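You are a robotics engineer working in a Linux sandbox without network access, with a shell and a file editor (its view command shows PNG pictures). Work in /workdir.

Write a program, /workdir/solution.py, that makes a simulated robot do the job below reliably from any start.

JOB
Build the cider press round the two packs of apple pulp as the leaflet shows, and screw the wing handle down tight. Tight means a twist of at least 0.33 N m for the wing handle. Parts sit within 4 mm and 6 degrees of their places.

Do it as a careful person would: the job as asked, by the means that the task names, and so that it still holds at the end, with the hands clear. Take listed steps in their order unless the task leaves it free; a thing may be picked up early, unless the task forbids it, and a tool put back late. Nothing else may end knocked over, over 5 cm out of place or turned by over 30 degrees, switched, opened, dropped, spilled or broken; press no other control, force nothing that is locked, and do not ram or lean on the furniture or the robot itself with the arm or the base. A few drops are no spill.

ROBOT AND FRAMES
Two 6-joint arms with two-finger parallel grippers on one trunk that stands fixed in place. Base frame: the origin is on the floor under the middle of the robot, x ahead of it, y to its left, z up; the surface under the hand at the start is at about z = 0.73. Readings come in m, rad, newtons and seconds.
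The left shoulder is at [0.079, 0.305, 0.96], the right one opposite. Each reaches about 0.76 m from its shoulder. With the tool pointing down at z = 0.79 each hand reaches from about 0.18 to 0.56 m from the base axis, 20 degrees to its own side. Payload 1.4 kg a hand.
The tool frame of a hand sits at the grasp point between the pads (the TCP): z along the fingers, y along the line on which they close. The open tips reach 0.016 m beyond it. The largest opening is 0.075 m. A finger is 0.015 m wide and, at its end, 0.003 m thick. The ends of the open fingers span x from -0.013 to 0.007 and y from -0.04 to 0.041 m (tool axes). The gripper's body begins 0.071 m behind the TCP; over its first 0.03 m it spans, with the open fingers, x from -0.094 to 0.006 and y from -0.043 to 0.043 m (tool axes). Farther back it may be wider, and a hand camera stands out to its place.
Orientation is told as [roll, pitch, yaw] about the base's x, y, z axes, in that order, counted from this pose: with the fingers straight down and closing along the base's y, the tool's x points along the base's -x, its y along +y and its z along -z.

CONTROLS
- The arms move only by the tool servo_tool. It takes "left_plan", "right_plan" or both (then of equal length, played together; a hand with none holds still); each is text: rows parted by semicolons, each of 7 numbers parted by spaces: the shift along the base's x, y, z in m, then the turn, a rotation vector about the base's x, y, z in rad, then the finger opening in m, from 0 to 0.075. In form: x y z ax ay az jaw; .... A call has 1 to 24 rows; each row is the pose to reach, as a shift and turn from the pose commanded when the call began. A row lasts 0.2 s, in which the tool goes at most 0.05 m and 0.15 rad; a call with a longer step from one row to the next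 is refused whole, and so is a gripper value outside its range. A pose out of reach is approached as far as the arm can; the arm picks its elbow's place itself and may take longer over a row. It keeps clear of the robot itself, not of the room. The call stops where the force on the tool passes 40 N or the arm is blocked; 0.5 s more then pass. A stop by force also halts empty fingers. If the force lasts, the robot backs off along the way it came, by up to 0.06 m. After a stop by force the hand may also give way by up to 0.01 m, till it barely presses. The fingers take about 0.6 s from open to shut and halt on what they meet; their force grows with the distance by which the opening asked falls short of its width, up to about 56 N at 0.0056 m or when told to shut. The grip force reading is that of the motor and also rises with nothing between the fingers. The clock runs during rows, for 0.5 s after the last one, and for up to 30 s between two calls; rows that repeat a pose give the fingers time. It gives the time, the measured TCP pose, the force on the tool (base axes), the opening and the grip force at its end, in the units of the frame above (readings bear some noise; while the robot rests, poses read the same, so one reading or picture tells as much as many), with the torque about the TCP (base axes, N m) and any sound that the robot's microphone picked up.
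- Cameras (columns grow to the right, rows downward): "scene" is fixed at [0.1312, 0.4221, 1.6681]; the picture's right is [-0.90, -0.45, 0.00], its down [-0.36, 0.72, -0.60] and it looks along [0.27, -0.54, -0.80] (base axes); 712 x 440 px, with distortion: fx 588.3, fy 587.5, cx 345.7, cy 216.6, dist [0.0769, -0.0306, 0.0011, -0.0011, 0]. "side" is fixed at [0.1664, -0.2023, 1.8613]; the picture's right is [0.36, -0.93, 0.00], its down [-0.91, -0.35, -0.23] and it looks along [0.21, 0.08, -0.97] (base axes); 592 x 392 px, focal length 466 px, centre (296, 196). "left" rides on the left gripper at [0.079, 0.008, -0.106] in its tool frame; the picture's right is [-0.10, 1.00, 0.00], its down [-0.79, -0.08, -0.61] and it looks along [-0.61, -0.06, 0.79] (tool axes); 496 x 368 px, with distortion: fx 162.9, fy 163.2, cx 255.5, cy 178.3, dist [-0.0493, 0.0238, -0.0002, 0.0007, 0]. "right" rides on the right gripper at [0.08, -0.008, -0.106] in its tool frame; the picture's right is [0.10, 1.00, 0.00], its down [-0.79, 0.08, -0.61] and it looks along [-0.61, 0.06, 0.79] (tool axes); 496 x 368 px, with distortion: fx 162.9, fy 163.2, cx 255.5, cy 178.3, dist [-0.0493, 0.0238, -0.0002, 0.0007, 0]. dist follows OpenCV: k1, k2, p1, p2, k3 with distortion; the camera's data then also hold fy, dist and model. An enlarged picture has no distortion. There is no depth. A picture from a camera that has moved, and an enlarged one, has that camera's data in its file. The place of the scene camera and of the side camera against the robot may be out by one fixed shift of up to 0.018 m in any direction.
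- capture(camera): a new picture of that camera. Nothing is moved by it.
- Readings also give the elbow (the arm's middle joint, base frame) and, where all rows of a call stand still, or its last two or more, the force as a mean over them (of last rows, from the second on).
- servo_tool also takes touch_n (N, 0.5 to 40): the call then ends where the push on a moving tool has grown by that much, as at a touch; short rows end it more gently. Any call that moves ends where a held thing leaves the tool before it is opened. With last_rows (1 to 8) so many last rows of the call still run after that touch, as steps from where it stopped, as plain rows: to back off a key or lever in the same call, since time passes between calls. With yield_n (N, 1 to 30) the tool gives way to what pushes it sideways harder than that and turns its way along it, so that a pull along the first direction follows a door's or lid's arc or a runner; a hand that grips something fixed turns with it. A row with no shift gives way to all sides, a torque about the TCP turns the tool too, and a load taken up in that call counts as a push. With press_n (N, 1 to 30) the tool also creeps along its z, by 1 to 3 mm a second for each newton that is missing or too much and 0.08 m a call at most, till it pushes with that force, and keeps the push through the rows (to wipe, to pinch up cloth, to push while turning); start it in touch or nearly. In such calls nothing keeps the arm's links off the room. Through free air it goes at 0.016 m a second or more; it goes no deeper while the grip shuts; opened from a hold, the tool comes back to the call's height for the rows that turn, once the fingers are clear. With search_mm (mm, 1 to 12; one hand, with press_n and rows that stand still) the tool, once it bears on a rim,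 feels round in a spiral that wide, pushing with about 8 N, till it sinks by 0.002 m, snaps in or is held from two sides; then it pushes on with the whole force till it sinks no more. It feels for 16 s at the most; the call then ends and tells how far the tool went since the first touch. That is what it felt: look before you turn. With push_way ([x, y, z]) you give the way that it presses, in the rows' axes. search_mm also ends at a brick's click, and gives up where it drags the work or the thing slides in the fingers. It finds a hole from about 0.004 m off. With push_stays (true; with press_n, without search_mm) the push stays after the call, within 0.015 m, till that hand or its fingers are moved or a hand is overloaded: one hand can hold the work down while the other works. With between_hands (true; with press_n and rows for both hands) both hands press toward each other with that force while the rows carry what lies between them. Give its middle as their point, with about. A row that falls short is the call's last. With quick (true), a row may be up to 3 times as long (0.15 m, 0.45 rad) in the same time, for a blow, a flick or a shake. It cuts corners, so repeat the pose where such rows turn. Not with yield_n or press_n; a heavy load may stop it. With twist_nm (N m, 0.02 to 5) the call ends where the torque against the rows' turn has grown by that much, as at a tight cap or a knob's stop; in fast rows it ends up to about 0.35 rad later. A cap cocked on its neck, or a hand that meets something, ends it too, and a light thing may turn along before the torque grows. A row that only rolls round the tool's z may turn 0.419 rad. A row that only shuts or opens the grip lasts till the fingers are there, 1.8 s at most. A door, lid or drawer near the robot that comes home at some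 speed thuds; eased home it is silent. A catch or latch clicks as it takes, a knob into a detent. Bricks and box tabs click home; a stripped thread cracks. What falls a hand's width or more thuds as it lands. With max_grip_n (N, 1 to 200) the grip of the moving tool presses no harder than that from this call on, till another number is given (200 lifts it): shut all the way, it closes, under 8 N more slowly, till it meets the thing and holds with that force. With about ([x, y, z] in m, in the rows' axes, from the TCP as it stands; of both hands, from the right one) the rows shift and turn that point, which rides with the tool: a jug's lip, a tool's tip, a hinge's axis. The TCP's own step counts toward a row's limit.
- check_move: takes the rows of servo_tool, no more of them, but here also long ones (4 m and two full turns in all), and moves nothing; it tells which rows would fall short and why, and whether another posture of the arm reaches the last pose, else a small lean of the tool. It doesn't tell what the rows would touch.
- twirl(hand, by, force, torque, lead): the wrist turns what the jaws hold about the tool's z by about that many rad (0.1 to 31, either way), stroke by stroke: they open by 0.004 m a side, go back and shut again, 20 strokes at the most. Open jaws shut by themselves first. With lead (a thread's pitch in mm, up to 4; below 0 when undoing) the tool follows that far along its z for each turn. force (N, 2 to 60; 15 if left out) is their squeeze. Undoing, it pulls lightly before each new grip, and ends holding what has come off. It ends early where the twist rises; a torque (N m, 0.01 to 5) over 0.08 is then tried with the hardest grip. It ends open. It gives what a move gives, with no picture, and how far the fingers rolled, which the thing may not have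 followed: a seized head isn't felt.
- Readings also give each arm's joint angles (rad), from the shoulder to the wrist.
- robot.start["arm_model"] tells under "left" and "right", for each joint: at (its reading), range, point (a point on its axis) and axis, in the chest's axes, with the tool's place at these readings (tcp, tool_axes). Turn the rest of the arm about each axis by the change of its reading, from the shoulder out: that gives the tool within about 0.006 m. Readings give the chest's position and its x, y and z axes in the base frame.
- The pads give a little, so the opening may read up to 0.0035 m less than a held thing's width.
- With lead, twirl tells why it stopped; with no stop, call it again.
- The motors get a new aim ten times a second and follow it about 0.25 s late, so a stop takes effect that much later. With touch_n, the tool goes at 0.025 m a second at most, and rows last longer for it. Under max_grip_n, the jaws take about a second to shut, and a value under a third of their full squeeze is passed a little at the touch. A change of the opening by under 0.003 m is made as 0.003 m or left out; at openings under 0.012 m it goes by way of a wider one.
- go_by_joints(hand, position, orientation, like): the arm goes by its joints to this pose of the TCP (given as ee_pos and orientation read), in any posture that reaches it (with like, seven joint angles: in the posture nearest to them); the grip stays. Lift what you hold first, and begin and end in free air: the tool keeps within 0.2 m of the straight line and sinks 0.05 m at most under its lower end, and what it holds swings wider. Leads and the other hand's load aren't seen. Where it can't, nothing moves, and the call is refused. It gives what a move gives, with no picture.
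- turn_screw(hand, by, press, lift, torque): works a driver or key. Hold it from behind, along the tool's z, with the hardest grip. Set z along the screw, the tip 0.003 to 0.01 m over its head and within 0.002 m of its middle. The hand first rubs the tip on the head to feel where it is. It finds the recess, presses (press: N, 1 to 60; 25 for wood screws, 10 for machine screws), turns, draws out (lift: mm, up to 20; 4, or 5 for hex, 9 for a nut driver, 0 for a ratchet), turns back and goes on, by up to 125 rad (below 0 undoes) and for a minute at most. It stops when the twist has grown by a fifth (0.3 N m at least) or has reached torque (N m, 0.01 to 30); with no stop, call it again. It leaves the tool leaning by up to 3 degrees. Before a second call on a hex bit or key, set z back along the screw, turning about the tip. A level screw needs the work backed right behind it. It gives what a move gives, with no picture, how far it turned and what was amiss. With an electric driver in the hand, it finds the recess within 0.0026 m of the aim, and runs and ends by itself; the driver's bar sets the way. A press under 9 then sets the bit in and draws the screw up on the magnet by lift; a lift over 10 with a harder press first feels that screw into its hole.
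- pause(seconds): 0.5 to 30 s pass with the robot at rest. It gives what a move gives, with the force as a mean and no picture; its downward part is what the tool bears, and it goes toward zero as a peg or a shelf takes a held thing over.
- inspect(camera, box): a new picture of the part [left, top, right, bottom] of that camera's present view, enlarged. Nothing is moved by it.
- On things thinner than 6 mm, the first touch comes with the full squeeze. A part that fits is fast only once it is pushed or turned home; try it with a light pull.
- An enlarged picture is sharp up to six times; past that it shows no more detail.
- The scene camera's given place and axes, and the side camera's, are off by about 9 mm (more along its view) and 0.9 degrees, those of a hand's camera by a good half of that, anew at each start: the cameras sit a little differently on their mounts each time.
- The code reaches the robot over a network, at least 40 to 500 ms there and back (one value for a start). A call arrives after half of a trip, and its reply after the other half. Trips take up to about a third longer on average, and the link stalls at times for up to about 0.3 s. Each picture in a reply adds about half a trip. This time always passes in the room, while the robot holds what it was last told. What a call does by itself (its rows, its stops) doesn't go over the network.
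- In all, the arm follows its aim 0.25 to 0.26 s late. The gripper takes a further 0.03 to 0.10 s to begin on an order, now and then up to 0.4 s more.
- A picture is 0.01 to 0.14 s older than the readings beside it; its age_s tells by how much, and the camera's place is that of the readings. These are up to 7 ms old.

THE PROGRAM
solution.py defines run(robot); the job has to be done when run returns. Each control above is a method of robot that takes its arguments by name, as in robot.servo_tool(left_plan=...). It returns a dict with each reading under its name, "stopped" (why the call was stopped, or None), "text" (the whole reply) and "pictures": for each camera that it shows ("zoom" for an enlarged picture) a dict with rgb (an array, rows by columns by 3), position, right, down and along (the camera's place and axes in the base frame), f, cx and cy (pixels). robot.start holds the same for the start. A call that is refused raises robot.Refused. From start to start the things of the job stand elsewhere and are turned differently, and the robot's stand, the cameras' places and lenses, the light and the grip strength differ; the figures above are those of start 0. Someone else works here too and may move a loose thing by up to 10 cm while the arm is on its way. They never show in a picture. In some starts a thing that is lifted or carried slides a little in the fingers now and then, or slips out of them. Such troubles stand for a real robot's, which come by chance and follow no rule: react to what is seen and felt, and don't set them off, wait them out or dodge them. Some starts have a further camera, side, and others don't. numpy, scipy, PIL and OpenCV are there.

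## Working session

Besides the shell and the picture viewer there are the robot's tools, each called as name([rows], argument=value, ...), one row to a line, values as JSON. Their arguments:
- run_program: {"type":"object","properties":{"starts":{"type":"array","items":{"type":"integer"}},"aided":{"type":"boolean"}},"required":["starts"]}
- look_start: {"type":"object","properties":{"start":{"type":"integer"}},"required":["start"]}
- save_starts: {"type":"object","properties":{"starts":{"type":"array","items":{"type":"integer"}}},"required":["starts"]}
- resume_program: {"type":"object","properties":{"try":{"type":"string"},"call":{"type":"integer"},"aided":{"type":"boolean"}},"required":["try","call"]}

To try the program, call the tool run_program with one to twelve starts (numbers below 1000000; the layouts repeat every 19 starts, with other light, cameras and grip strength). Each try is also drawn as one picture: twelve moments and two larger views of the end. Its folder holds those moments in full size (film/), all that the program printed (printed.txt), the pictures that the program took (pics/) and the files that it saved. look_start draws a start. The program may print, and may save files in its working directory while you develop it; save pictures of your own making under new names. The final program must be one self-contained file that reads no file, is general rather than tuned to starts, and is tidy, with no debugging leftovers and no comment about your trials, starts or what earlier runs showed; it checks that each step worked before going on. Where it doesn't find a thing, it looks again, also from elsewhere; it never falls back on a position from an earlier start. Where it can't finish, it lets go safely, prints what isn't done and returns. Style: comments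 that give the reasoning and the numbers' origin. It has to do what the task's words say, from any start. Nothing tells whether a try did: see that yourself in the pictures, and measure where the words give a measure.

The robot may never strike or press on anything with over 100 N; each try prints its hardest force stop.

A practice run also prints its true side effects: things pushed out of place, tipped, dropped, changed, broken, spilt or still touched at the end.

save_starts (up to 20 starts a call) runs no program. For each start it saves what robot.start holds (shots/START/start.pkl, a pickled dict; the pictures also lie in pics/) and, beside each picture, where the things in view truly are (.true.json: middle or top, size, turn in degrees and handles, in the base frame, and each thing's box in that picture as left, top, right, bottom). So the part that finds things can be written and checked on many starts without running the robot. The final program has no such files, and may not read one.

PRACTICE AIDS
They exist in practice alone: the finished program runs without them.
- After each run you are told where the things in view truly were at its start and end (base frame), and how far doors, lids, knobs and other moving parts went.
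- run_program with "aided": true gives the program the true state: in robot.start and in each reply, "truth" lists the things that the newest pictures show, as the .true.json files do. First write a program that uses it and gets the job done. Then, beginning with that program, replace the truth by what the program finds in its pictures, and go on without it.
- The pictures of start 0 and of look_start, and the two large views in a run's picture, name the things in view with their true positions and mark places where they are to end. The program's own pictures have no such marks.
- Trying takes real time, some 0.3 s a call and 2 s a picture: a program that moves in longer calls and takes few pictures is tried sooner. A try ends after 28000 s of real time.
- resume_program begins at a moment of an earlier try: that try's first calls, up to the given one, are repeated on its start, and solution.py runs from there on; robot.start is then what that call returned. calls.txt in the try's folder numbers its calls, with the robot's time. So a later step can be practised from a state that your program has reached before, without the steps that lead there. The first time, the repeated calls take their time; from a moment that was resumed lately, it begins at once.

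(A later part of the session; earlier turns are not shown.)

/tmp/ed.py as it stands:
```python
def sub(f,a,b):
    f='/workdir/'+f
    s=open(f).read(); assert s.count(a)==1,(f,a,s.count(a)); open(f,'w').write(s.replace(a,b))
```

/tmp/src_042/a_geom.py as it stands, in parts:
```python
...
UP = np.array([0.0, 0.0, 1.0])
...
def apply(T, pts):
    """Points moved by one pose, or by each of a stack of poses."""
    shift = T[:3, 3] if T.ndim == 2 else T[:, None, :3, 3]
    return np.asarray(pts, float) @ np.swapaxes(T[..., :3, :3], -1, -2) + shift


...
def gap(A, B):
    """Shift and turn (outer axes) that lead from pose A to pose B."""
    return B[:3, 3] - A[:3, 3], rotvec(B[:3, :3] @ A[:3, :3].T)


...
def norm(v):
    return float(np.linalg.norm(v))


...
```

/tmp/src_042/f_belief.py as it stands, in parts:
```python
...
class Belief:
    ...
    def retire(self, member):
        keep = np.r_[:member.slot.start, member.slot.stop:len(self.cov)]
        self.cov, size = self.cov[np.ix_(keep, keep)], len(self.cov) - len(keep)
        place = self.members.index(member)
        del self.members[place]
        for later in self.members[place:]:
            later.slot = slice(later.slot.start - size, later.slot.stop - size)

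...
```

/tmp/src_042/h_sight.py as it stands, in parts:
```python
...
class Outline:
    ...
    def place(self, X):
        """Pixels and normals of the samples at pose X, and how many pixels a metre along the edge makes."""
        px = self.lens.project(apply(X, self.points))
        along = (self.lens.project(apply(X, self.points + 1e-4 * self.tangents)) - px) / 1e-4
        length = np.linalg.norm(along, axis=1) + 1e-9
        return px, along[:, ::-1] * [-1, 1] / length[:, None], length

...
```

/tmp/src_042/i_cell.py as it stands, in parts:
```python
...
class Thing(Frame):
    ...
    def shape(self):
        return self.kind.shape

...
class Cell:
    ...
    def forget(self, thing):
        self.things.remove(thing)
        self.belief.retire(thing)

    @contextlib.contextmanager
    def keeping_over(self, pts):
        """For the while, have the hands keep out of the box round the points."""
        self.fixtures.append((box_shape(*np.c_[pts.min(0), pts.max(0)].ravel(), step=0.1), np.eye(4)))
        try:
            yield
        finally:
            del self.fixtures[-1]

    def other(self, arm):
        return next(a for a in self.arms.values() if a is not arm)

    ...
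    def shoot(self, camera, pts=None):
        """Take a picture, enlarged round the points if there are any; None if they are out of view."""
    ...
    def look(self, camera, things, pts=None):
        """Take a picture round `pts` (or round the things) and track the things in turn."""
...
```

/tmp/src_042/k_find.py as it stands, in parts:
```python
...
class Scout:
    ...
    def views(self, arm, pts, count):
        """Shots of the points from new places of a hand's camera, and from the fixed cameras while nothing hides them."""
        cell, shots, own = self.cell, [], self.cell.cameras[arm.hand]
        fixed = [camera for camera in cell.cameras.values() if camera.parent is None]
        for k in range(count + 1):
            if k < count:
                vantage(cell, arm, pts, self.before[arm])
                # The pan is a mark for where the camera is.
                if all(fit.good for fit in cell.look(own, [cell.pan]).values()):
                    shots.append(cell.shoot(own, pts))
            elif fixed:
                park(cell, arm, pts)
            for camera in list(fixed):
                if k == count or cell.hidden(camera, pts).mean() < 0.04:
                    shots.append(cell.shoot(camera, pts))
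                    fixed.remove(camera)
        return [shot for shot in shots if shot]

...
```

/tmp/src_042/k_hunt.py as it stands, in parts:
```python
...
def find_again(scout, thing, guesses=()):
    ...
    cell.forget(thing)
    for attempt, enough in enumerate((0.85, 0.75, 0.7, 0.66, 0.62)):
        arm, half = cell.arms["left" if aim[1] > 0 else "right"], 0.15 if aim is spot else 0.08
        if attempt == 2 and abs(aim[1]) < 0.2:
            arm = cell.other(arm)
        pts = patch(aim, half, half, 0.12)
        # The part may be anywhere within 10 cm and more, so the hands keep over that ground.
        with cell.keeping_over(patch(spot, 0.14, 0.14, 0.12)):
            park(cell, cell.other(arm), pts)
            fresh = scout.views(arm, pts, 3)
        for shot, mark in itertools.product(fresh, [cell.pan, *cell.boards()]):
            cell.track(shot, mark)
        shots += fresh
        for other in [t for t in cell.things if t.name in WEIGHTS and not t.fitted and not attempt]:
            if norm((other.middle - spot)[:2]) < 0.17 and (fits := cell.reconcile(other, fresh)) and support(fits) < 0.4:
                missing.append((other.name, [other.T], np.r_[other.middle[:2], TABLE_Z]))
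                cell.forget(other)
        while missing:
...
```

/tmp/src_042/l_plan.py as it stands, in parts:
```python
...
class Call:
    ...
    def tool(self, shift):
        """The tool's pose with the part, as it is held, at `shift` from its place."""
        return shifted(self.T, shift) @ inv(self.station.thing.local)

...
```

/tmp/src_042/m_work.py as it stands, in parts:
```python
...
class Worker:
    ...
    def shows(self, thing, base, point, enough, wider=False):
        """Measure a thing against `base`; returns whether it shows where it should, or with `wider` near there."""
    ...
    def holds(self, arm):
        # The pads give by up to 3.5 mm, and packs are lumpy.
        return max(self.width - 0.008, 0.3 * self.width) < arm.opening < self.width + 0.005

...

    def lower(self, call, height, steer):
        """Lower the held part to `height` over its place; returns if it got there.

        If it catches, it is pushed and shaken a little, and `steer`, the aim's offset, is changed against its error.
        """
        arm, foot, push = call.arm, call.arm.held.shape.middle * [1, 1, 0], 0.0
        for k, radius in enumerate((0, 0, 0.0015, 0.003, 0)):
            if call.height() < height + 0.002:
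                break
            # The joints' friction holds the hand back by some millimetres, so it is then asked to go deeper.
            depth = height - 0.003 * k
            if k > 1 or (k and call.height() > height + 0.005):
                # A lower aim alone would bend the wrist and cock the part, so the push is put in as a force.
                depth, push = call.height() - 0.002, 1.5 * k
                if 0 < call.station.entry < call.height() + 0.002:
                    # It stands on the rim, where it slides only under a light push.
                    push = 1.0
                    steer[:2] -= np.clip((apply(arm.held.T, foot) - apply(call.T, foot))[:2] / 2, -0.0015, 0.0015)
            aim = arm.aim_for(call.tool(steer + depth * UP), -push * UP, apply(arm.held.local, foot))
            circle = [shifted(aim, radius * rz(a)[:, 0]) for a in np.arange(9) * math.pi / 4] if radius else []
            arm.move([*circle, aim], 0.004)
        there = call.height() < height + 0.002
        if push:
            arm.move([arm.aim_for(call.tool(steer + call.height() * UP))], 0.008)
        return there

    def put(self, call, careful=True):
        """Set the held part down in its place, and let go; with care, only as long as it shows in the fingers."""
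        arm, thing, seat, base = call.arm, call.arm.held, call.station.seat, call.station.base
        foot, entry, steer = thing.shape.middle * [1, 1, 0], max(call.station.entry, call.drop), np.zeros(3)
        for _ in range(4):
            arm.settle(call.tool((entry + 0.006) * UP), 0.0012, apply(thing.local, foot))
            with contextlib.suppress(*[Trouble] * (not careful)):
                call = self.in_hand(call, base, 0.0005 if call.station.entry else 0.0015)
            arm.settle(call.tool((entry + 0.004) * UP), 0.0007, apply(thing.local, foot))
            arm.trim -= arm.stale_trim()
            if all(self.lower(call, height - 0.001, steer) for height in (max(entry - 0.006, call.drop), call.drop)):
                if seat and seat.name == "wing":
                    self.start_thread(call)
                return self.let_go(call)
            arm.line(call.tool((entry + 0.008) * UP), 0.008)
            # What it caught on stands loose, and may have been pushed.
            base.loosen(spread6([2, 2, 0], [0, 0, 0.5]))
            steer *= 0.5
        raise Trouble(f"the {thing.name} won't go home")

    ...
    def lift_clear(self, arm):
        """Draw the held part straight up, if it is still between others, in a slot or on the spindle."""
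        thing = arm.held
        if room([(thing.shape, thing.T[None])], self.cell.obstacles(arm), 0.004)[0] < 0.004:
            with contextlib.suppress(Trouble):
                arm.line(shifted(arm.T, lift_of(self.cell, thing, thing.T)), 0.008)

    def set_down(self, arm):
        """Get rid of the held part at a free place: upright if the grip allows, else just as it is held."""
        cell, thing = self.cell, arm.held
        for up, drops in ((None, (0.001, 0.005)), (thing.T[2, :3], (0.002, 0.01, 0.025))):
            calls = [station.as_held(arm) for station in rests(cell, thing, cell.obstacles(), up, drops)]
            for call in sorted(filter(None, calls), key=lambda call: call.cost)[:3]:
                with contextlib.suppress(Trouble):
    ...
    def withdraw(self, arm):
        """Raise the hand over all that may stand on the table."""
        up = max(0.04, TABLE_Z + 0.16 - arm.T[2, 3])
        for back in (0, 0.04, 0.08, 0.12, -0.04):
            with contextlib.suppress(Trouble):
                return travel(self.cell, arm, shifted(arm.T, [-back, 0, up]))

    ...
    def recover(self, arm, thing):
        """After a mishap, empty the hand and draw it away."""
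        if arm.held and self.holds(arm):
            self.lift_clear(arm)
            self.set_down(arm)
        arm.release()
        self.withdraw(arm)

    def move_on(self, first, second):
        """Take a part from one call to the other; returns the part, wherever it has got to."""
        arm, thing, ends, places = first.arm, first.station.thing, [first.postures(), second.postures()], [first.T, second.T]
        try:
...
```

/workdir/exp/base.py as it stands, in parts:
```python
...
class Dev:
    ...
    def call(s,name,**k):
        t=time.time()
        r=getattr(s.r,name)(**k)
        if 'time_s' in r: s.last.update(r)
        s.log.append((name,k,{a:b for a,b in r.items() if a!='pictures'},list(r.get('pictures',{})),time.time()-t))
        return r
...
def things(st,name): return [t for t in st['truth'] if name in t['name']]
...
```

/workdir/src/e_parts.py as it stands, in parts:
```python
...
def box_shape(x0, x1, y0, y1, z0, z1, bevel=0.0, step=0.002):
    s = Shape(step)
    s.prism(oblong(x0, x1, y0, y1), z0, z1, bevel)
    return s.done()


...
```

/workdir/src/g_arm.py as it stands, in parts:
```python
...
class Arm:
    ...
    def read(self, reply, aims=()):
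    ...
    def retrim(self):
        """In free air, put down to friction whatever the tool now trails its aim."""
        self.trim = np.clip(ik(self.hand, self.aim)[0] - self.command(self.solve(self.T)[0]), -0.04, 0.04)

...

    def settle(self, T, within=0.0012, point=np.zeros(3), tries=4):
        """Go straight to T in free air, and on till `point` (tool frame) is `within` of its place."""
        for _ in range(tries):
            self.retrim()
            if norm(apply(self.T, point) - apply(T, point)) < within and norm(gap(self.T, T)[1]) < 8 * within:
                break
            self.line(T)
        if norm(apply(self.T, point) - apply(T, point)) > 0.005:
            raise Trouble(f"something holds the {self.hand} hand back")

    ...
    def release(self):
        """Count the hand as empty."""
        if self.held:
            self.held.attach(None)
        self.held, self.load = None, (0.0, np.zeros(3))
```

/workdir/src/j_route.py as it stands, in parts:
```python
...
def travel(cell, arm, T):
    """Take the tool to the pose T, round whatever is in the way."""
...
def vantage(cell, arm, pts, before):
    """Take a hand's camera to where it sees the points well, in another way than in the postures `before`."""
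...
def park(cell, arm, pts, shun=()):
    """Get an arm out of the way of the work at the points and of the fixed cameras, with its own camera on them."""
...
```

```bash
cd /workdir; cat src/n_wing.py; cat /tmp/ed.py
```

```text
# ----------------------------------------------------------- the wing handle
class Handle:
    """Screws the wing handle down, once its thread has taken.

    No arm can stand upright over the spindle to spin it. So the shut fingers push a wing round
    like a crank till it bears on the collar, and then push it near its end with a known force.
    """

    TIP = np.array([-0.005, 0, 0.001])    # the place on the shut fingers that bears on a wing's upper edge
    RADII = np.array([0.036, 0.030])    # of its round, along the fingers' width and across; between hub and wing tip
    DRAG, LIMIT = 2.7, 6.0    # N on a wing: what the free thread takes, and what shows that the handle bears
    # 15 N at 0.04 m make 0.6 N m. With 3 N lost in the joints and the touch 4 mm farther in it is still 0.43, for 0.33 asked.
    LEVER, FORCE = 0.04, 15

    def __init__(self, worker, wing):
        self.worker, self.cell, self.wing = worker, worker.cell, wing
        self.under = [t for t in self.cell.things if t.name in ("block", "collar")]

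    def gap(self):
        return self.wing.T[2, 3] - max(apply(t.T, t.shape.corners)[:, 2].max() for t in self.under)

    def locate(self):
        """Measure the handle's height and turn, which the fingers may not have left as they felt it."""
        cell, wing = self.cell, self.wing
        pts = patch(wing.T[:3, 3] - 0.04 * UP, 0.05, 0.05, 0.075)
        for _ in range(3):
            with cell.all_views(pts, [cell.pan, *self.under]) as shots:
                local = pose(rz(yaw_of(wing.local)), wing.local[2, 3] * UP)
                wing.reset(cell.pan, local, spread6([0.5, 0.5, 1.5], [0.7, 0.7, 10]))
                cell.choose_turn(wing, shots, range(0, 180, 30))
                fits = cell.reconcile(wing, shots)
            if support(fits) > 0.4:
                return
            arm = cell.arms["left" if wing.T[1, 3] > 0 else "right"]
            vantage(cell, arm, pts, self.worker.scout.before[arm])
        raise Trouble("the wing handle is not to be seen on the spindle")

    def round_of(self, way, tilt, angles, z):
        """Tool poses with TIP at `angles` round the spindle; the fingers lean by `tilt` toward the azimuth `way`."""
        R, angles = rz(way) @ ry(-tilt) @ TOOL_DOWN, np.asarray(angles)
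        radii = np.hypot(self.RADII[0] * np.cos(angles - way), self.RADII[1] * np.sin(angles - way))
        tips = np.c_[radii * np.cos(angles), radii * np.sin(angles), np.broadcast_to(z, len(angles))]
        return shifted(pose(R, [*self.cell.pan.T[:2, 3], 0] - R @ self.TIP), tips)

    def choose_round(self, z):
        """The arm, azimuth and lean for cranking. The fingers are a wedge that stands evenly at a lean of 16 degrees."""
        cell, choices = self.cell, []
        for arm, aside, tilt in itertools.product(cell.arms.values(), (0, -20, 20), range(16, 50, 4)):
            out = self.wing.T[:3, 3] - arm.foot[:3, 3]
            way = math.atan2(out[1], out[0]) + aside * DEG
            tools = self.round_of(way, tilt * DEG, np.arange(8) * math.pi / 4, z)
            q, reserve = arm.solve(np.vstack([tools, shifted(tools, 0.03 * UP)]))
            if reserve.min() > 0.1 and arm.room(q, 0, cell.obstacles(skip=[self.wing]), 0.005).min() > 0.002:
                choices.append((tilt + 0.1 * abs(aside) + 150 * max(0, 0.35 - reserve.min()), arm, way, tilt * DEG, q))
        if not choices:
            raise Trouble("no arm reaches round the spindle")
        return min(choices, key=lambda choice: choice[0])[1:]

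    def crank(self, most):
        """Push a wing round by up to `most` rad; returns whether it has come to a stop."""
        cell, wing, axis = self.cell, self.wing, self.cell.pan.T[:3, 3]
        level, left = wing.T[2, 3] + WING_H - 0.004, self.gap() / PITCH * 2 * math.pi
        arm, way, tilt, postures = self.choose_round(level)
        self.worker.make_room(arm, postures, apply(wing.T, wing.shape.corners))
        self.worker.set_fingers(arm, 0)
        # The fingers go in 55 degrees behind a wing, and touch it at about 22.
        start = angle = yaw_of(wing.T) + 112 * DEG
        entry, touch = self.round_of(way, tilt, [start + 33 * DEG, start], level)
        travel(cell, arm, shifted(entry, 0.03 * UP))
        arm.settle(entry, 0.002)
        arm.line(touch, 0.008)
        arm.trim, force = np.zeros(6), self.DRAG
        while start - angle < most and force < self.LIMIT:
            # Short steps where the collar may be near, as a stopped wing builds up 1 N for each 10 degrees.
            near_end = start - angle > left - 3
            angles = angle - np.arange(1, 3 if near_end else 7) * 12.5 * DEG
            tools = self.round_of(way, tilt, angles, level - PITCH * (start - angles) / (2 * math.pi))
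            # The push is put into the aims, and some of it downward, or the fingers would ride up and over.
            pushes = [force * (rz(a) @ [0, -1, -0.4]) for a in angles]
            arm.move([arm.aim_for(T, push, self.TIP) for T, push in zip(tools, pushes)], 0.012)
            tip, wanted = apply(arm.T, self.TIP) - axis, apply(tools[-1], self.TIP) - axis
            lag = wrap(math.atan2(tip[1], tip[0]) - angles[-1])
            # The arm gives 5 to 10 mm a newton; half of that is made up at a time, so that it doesn't hunt.
            angle, force = angles[-1] + lag, max(1.0, force + 60 * lag * norm(wanted[:2]))
            if tip[2] > wanted[2] + 0.008 or abs(norm(tip[:2]) - norm(wanted[:2])) > 0.012:
                force = 0.0
                break
        arm.line(self.round_of(way, tilt, [angle + 15 * DEG], apply(arm.T, self.TIP)[2])[0], 0.008)
        arm.line(shifted(arm.T, 0.04 * UP))
        wing.local = screwed(wing.local, np.zeros(3), [start - angle])[0]
        return force >= self.LIMIT

    def choose_push(self):
        """The arm and the tool's pose for pushing a wing, the place on the fingers that bears on it, and that wing's frame.

        The frame has x along the wing, so that the push goes along -y. The narrower the touch, the surer is
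        its lever, and the nearer to the fingertips, the less it tends to ride up.
        """
        cell, choices = self.cell, []
        pts = np.vstack([finger.edges[finger.edges[:, 2] > -0.01, :3] for finger in FINGERS.values()])
        for arm, half, tilt, roll in itertools.product(cell.arms.values(), (90, 270), range(8, 60, 8), range(-90, 91, 15)):
            frame = pose(rz(yaw_of(self.wing.T) + half * DEG), self.wing.T[:3, 3])
            out = frame[:3, 3] - arm.foot[:3, 3]
            R = rz(math.atan2(out[1], out[0])) @ ry(-tilt * DEG) @ rz(roll * DEG) @ TOOL_DOWN
            # The fingertips go 13 mm below the top of the wing, which is 11 mm thick and has rounded edges.
            along, ahead, above = ((pts - 0.016 * UP) @ R.T @ frame[:3, :3]).T
            lead = (above < 0.011) & (ahead < ahead[above < 0.011].min() + 0.002)
            point = pts[lead].mean(0)
            tool = pose(R, apply(frame, [self.LEVER, 0.0055, WING_H - 0.013 + above[lead].mean()]) - R @ point)
            q, reserve = arm.solve(shifted(tool, np.array([[0, 0.015, 0.03], [0, 0.015, 0], [0, -0.015, 0]]) @ frame[:3, :3].T))
            if (reserve.min() > 0.1 and arm.room(q, 0, cell.obstacles(skip=[self.wing]), 0.005).min() > 0.002
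                    and arm.room(q[:2], 0, [(self.wing.shape, self.wing.T)], 0.005).min() > 0.003):
                cost = 100 * np.ptp(along[lead]) + 50 * abs(above[lead].mean() - 0.003) + 8 * max(0, 0.45 - reserve.min())
                choices.append((cost, arm, tool, point, frame))
        if not choices:
            raise Trouble("no arm can push the wing handle")
        return min(choices, key=lambda choice: choice[0])[1:]

    def tighten(self):
        """Push a wing ever harder, following it as it yields; returns whether it has stood the full force."""
        cell, wing = self.cell, self.wing
        arm, tool, point, frame = self.choose_push()
        before = shifted(tool, 0.015 * frame[:3, 1])
        self.worker.make_room(arm, arm.solve(shifted(before, [0 * UP, 0.03 * UP]))[0], apply(wing.T, wing.shape.corners))
        self.worker.set_fingers(arm, 0)
        travel(cell, arm, shifted(before, 0.03 * UP))
        arm.settle(before, 0.002)
        arm.line(tool, 0.008)
        arm.trim, steer, tight, angle = np.zeros(6), np.zeros(3), False, 0.0
        touch = apply(inv(frame) @ tool, point)
        for force in range(2, self.FORCE + 4):
            now = frame @ pose(rz(-angle))
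            # Pressing down as well keeps the fingers on the wing, and the pan on its feet.
            push = now[:3, :3] @ (force * np.array([0, -1, -0.3]) + steer)
            arm.move([arm.aim_for(shifted(tool, apply(now, touch) - apply(frame, touch)), push, point)], 0.012)
            astray, behind, above = apply(inv(now) @ arm.T, point) - touch
            # A seated handle yields a degree for each newton; 8 mm is twelve.
            if max(abs(astray), -behind, above) > 0.008:
                break
            angle -= behind / self.LEVER
            steer -= 120 * np.array([astray, 0, above])
            if tight := force >= self.FORCE and arm.force @ now[:3, 1] > self.FORCE - 4:
                break
        arm.move([arm.aim_for(arm.T)], 0.012)
        arm.line(shifted(arm.T, 0.008 * now[:3, 1]), 0.008)
        arm.line(shifted(arm.T, 0.04 * UP))
        wing.local = screwed(wing.local, np.zeros(3), [angle])[0]
        return tight

    def screw_down(self):
        stopped = tight = False
        for _ in range(14):
            self.locate()
            if stopped and self.gap() < 0.0015:
                if tight:
                    return
                stopped = tight = self.tighten()
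            else:
                stopped, tight = self.crank(min(self.gap() / PITCH + 0.6, 2.2) * 2 * math.pi), False
        raise Trouble("the wing handle won't come tight")
def sub(f,a,b):
    f='/workdir/'+f
    s=open(f).read(); assert s.count(a)==1,(f,a,s.count(a)); open(f,'w').write(s.replace(a,b))
```

```bash
cd /workdir; ls runs/041_start39 | grep -v '^ck'; grep -h "not where it was" -A3 runs/0[2-4]*/log.txt | grep -E "not where|over:|hunted" | cut -c1-150 | head -30; cat src/f_belief.py | sed -n 1,111p | grep -n "def \|class "
```

```text
calls.txt
film
film.png
log.txt
ov
pics
printed.txt
rec.pkl
solution.py
<run_path>.Lost: the plate is not where it was
520 TROUBLE the plate is not where it was held False gap 74.9 at [ 0.458 -0.548  0.757] t 776.8
662 TROUBLE the wing is not where it was held False gap 52.5 at [ 0.382 -0.139  0.753] t 975.8
665 TROUBLE over: same moved [-0.8  1.  -1.1] up [0.11 0.01 0.99]
512 TROUBLE the hoop is not where it was put held False gap 28.5 at [0.454 0.143 0.877] t 739.0
514 TROUBLE over: same moved [ 0.  0. -0.] up [ 0.   -0.01  1.  ]
411 TROUBLE the stave is not where it was held False gap 64.1 at [0.627 0.549 0.795] t 612.3
538 TROUBLE the stave is not where it was held False gap 33.0 at [0.47  0.281 0.796] t 902.3
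995 TROUBLE the collar is not where it was held False gap 58.4 at [ 0.338 -0.338  0.743] t 1602.5
548 TROUBLE the plate is not where it was held False gap 37.4 at [ 0.423 -0.194  0.757] t 857.7
504 TROUBLE the block is not where it was held False gap 58.1 at [ 0.539 -0.171  0.75 ] t 847.8
368 TROUBLE the stave is not where it was held False gap 32.9 at [0.455 0.283 0.786] t 722.5
376 TROUBLE the stave is not where it was held False gap 32.9 at [0.455 0.282 0.786] t 731.3
525 TROUBLE the stave is not where it was held False gap 32.9 at [0.507 0.28  0.794] t 970.3
546 TROUBLE the stave is not where it was held False gap 32.9 at [0.507 0.281 0.795] t 1000.8
555 TROUBLE the stave is not where it was held False gap 32.9 at [0.508 0.282 0.792] t 1015.3
693 TROUBLE the stave is not where it was held False gap 64.0 at [0.453 0.24  0.795] t 1229.9
790 TROUBLE the stave is not where it was held False gap 64.0 at [0.449 0.229 0.79 ] t 1424.0
875 TROUBLE the stave is not where it was held False gap 64.0 at [0.436 0.258 0.788] t 1586.5
972 TROUBLE the stave is not where it was held False gap 64.0 at [0.436 0.258 0.782] t 1786.2
985 TROUBLE the stave is not where it was held False gap 32.9 at [0.423 0.261 0.782] t 1807.7
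1206 TROUBLE the stave is not where it was held False gap 32.9 at [0.446 0.229 0.787] t 2288.7
1222 TROUBLE the stave is not where it was held False gap 32.9 at [0.45  0.229 0.797] t 2316.3
1354 TROUBLE the stave is not where it was held False gap 64.4 at [0.508 0.241 0.795] t 2581.0
1375 TROUBLE the stave is not where it was held False gap 64.4 at [0.43  0.258 0.783] t 2612.4
1494 TROUBLE the stave is not where it was held False gap 64.4 at [0.446 0.272 0.79 ] t 2865.2
1514 TROUBLE the stave is not where it was held False gap 33.3 at [0.5   0.279 0.788] t 2893.9
1609 TROUBLE the stave is not where it was held False gap 33.3 at [0.509 0.331 0.795] t 3105.7
1710 TROUBLE the stave is not where it was held False gap 32.9 at [0.404 0.264 0.79 ] t 3337.3
1810 TROUBLE the stave is not where it was held False gap 33.3 at [0.447 0.273 0.785] t 3553.2
2:class Belief:
10:    def __init__(self):
14:    def enrol(self, member, spread):
20:    def retire(self, member):
29:    def trial(self):
37:    def relation(self, frame, other):
41:    def spread(self, frame, other):
45:    def fuse(self, frame, other, seen, info, pull=np.zeros(6)):
61:class Frame:
64:    def __init__(self, belief, parent, local, spread):
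69:    def T(self):
72:    def jacobian(self):
77:    def correct(self, errors):
80:    def attach(self, parent):
88:    def relabel(self, turn):
95:    def loosen(self, spread, axes=None):
100:    def reset(self, parent, local, spread, axes=None):
107:def spread6(shift, turn):
```

```bash
cd /workdir; grep -l "not where it was" runs/0[2-4]*/log.txt | tr '\n' ' '; echo; for r in runs/027* runs/032* runs/034* runs/04*; do grep -H "not where it was held" $r/log.txt | head -2 | cut -c1-130; done; sed -n 1,111p src/f_belief.py
```

```text
runs/023_start1/log.txt runs/027_start27/log.txt runs/027_start28/log.txt runs/027_start31/log.txt runs/027_start32/log.txt runs/032_start4/log.txt runs/032_start7/log.txt runs/034_start35/log.txt runs/039_start1/log.txt runs/039_start2/log.txt runs/039_start3/log.txt runs/039_start5/log.txt runs/042_start3/log.txt 
runs/027_start27/log.txt:520 TROUBLE the plate is not where it was held False gap 74.9 at [ 0.458 -0.548  0.757] t 776.8
runs/027_start28/log.txt:662 TROUBLE the wing is not where it was held False gap 52.5 at [ 0.382 -0.139  0.753] t 975.8
runs/027_start32/log.txt:411 TROUBLE the stave is not where it was held False gap 64.1 at [0.627 0.549 0.795] t 612.3
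runs/032_start4/log.txt:538 TROUBLE the stave is not where it was held False gap 33.0 at [0.47  0.281 0.796] t 902.3
runs/032_start4/log.txt:995 TROUBLE the collar is not where it was held False gap 58.4 at [ 0.338 -0.338  0.743] t 1602.5
runs/032_start7/log.txt:548 TROUBLE the plate is not where it was held False gap 37.4 at [ 0.423 -0.194  0.757] t 857.7
runs/034_start35/log.txt:504 TROUBLE the block is not where it was held False gap 58.1 at [ 0.539 -0.171  0.75 ] t 847.8
runs/042_start3/log.txt:302 TROUBLE the stave is not where it was held False gap 48.6 at [0.365 0.19  0.739] t 647.5
# -------------------------------------------------------------------- belief
class Belief:
    """One Kalman filter over the errors of everything whose pose matters.

    Cameras, arms and things all enrol here. A picture tells how a thing lies
    against a camera; the filter shares the surprise out among them, so the arms
    and cameras get calibrated by the same looks that find the parts.
    """

    def __init__(self):
        self.cov = np.zeros((0, 0))
        self.members = []

    def enrol(self, member, spread):
        start = len(self.cov)
        self.cov = block_diag(self.cov, np.diag(np.square(spread)))
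        self.members.append(member)
        return slice(start, len(self.cov))

    def retire(self, member):
        keep = np.r_[:member.slot.start, member.slot.stop:len(self.cov)]
        self.cov, size = self.cov[np.ix_(keep, keep)], len(self.cov) - len(keep)
        place = self.members.index(member)
        del self.members[place]
        for later in self.members[place:]:
            later.slot = slice(later.slot.start - size, later.slot.stop - size)

    @contextlib.contextmanager
    def trial(self):
        """Whatever is taken in meanwhile is forgotten again."""
        cov, members, states = self.cov.copy(), list(self.members), [dict(vars(member)) for member in self.members]
        yield
        self.cov, self.members = cov, members
        for member, state in zip(members, states):
            vars(member).update(state)

    def relation(self, frame, other):
        """How the twist of `frame` against `other` (None: the base), in its own axes, hangs on the errors."""
        return adjoint(inv(frame.T)) @ (frame.jacobian() - (other.jacobian() if other else 0))

    def spread(self, frame, other):
        H = self.relation(frame, other)
        return H @ self.cov @ H.T

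    def fuse(self, frame, other, seen, info, pull=np.zeros(6)):
        """Take in that `frame` lies at `seen` in `other`; info and pull are the fit's curvature and slope."""
        applied = np.zeros(len(self.cov))
        for _ in range(3):
            H = self.relation(frame, other)
            miss = twist_of(inv(frame.T) @ (other.T if other else np.eye(4)) @ seen)
            PH = self.cov @ H.T
            gain = PH @ np.linalg.inv(np.eye(6) + info @ H @ PH)
            errors = gain @ (info @ (miss + H @ applied) + pull)
            for member in self.members:
                member.correct((errors - applied)[member.slot])
            applied = errors
        self.cov -= gain @ info @ PH.T
        self.cov = (self.cov + self.cov.T) / 2


class Frame:
    """A pose in a parent frame (None: the base), with an uncertain twist in its own axes."""

    def __init__(self, belief, parent, local, spread):
        self.belief, self.parent, self.local = belief, parent, local
        self.slot = belief.enrol(self, spread)

    @property
    def T(self):
        return self.parent.T @ self.local if self.parent else self.local

    def jacobian(self):
        J = self.parent.jacobian() if self.parent else np.zeros((6, len(self.belief.cov)))
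        J[:, self.slot] += adjoint(self.T)
        return J

    def correct(self, errors):
        self.local = nudged(self.local, errors)

    def attach(self, parent):
        """From now on ride with `parent`."""
        H, cov = self.belief.relation(self, parent), self.belief.cov
        self.local = inv(parent.T) @ self.T if parent else self.T
        self.parent = parent
        cov[self.slot] = H @ cov
        cov[:, self.slot] = cov @ H.T

    def relabel(self, turn):
        """Count the frame as turned in a way that leaves the thing looking the same."""
        A, cov = adjoint(inv(turn)), self.belief.cov
        self.local = self.local @ turn
        cov[self.slot] = A @ cov[self.slot]
        cov[:, self.slot] = cov[:, self.slot] @ A.T

    def loosen(self, spread, axes=None):
        """Allow for an unseen shift and turn along and about `axes` (its own if None)."""
        A = np.eye(6) if axes is None else adjoint(inv(self.T) @ axes)
        self.belief.cov[self.slot, self.slot] += A @ np.diag(np.square(spread)) @ A.T

    def reset(self, parent, local, spread, axes=None):
        """Forget what was known, and start anew."""
        self.parent, self.local = parent, local
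        self.belief.cov[self.slot] = self.belief.cov[:, self.slot] = 0
        self.loosen(spread, axes)


def spread6(shift, turn):
    """Six spreads from one or three for the shift (mm) and for the turn (degrees)."""
    return np.r_[np.ones(3) * shift / 1000, np.ones(3) * turn * DEG]

grep: runs/040_start39/log.txt: No such file or directory
```

```bash
cd /workdir; cat > /tmp/e1.py <<'E'
exec(open('/tmp/ed.py').read())
sub('src/i_cell.py','''        """For the while, have the hands keep out of the box round the points."""
        self.fixtures.append((box_shape(*np.c_[pts.min(0), pts.max(0)].ravel(), step=0.1), np.eye(4)))''',
'''        """For the while, have the hands keep out of the box round the points; it reaches far down, so that the way out is upward."""
        self.fixtures.append((box_shape(*np.c_[pts.min(0) - 0.5 * UP, pts.max(0)].ravel(), step=0.1), np.eye(4)))''')
sub('src/i_cell.py','''        self.things.remove(thing)
        self.belief.retire(thing)
''','''        if thing in self.things:
            self.things.remove(thing)
            self.belief.retire(thing)
''')
sub('src/k_hunt.py','''            park(cell, cell.other(arm), pts)
''','''            with contextlib.suppress(Trouble):
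                park(cell, cell.other(arm), pts)
''')
sub('src/k_find.py','''            if k < count:
                vantage(cell, arm, pts, self.before[arm])
                # The pan is a mark for where the camera is.
                if all(fit.good for fit in cell.look(own, [cell.pan]).values()):
                    shots.append(cell.shoot(own, pts))
            elif fixed:
                park(cell, arm, pts)
''','''            with contextlib.suppress(Trouble):
                if k < count:
                    vantage(cell, arm, pts, self.before[arm])
                    # The pan is a mark for where the camera is.
                    if all(fit.good for fit in cell.look(own, [cell.pan]).values()):
                        shots.append(cell.shoot(own, pts))
                elif fixed:
                    park(cell, arm, pts)
''')
sub('src/g_arm.py','''    def settle(self, T, within=0.0012, point=np.zeros(3), tries=4):
        """Go straight to T in free air, and on till `point` (tool frame) is `within` of its place."""
        for _ in range(tries):
            self.retrim()
            if norm(apply(self.T, point) - apply(T, point)) < within and norm(gap(self.T, T)[1]) < 8 * within:
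                break
''','''    def settle(self, T, within=0.0012, point=np.zeros(3)):
        """Go straight to T in free air, and on till `point` (tool frame) is `within` of its place."""
        # The joints stick and slip, so after four tries it makes do with less.
        for enough in [within] * 4 + [max(within, 0.002)] * 2 + [0.004]:
            self.retrim()
            if norm(apply(self.T, point) - apply(T, point)) < enough and norm(gap(self.T, T)[1]) < 8 * enough:
                break
''')
sub('src/m_work.py','''    def lower(self, call, height, steer):''','''    def hover(self, call, height, within):
        """Hold the part just at `height` over its place."""
        arm, T = call.arm, call.tool(height * UP)
        if norm(gap(arm.T, T)[1]) > 0.25:
            # It has shifted in the fingers, and the hand must come from another side.
            travel(self.cell, arm, call.tool(call.station.lift))
            self.shows(arm.held, call.station.base, arm.held.shape.middle, 0.001)
        arm.settle(call.tool(height * UP), within, apply(arm.held.local, arm.held.shape.middle * [1, 1, 0]))

    def lower(self, call, height, steer):''')
sub('src/m_work.py','''        arm, thing, seat, base = call.arm, call.arm.held, call.station.seat, call.station.base
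        foot, entry, steer = thing.shape.middle * [1, 1, 0], max(call.station.entry, call.drop), np.zeros(3)
        for _ in range(4):
            arm.settle(call.tool((entry + 0.006) * UP), 0.0012, apply(thing.local, foot))
''','''        arm, thing, seat, base = call.arm, call.arm.held, call.station.seat, call.station.base
        entry, steer = max(call.station.entry, call.drop), np.zeros(3)
        for _ in range(4):
            self.hover(call, entry + 0.006, 0.0012)
''')
sub('src/m_work.py','''            arm.settle(call.tool((entry + 0.004) * UP), 0.0007, apply(thing.local, foot))
''','''            self.hover(call, entry + 0.004, 0.0007)
''')
sub('src/m_work.py','''            self.set_down(arm)
        arm.release()
        self.withdraw(arm)
''','''            self.set_down(arm)
        slipped = arm.held and arm.opening < self.width and not self.holds(arm)
        arm.release()
        if slipped:
            self.cell.forget(thing)
        self.withdraw(arm)
''')
E
python3 /tmp/e1.py; grep -n "tries=" src/*.py; grep -n "settle(" src/*.py | cut -c1-140; ./mk.sh exp/w1.py
```

```text
src/g_arm.py:203:    def settle(self, T, within=0.0012, point=np.zeros(3)):
src/m_work.py:64:            arm.settle(shifted(thing.T @ grip, share * call.off), within)
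src/m_work.py:111:        arm.settle(call.tool(height * UP), within, apply(arm.held.local, arm.held.shape.middle * [1, 1, 0]))
src/m_work.py:270:            arm.settle(tools[0], 0.002)
src/n_wing.py:72:        arm.settle(entry, 0.002)
src/n_wing.py:129:        arm.settle(before, 0.002)
```

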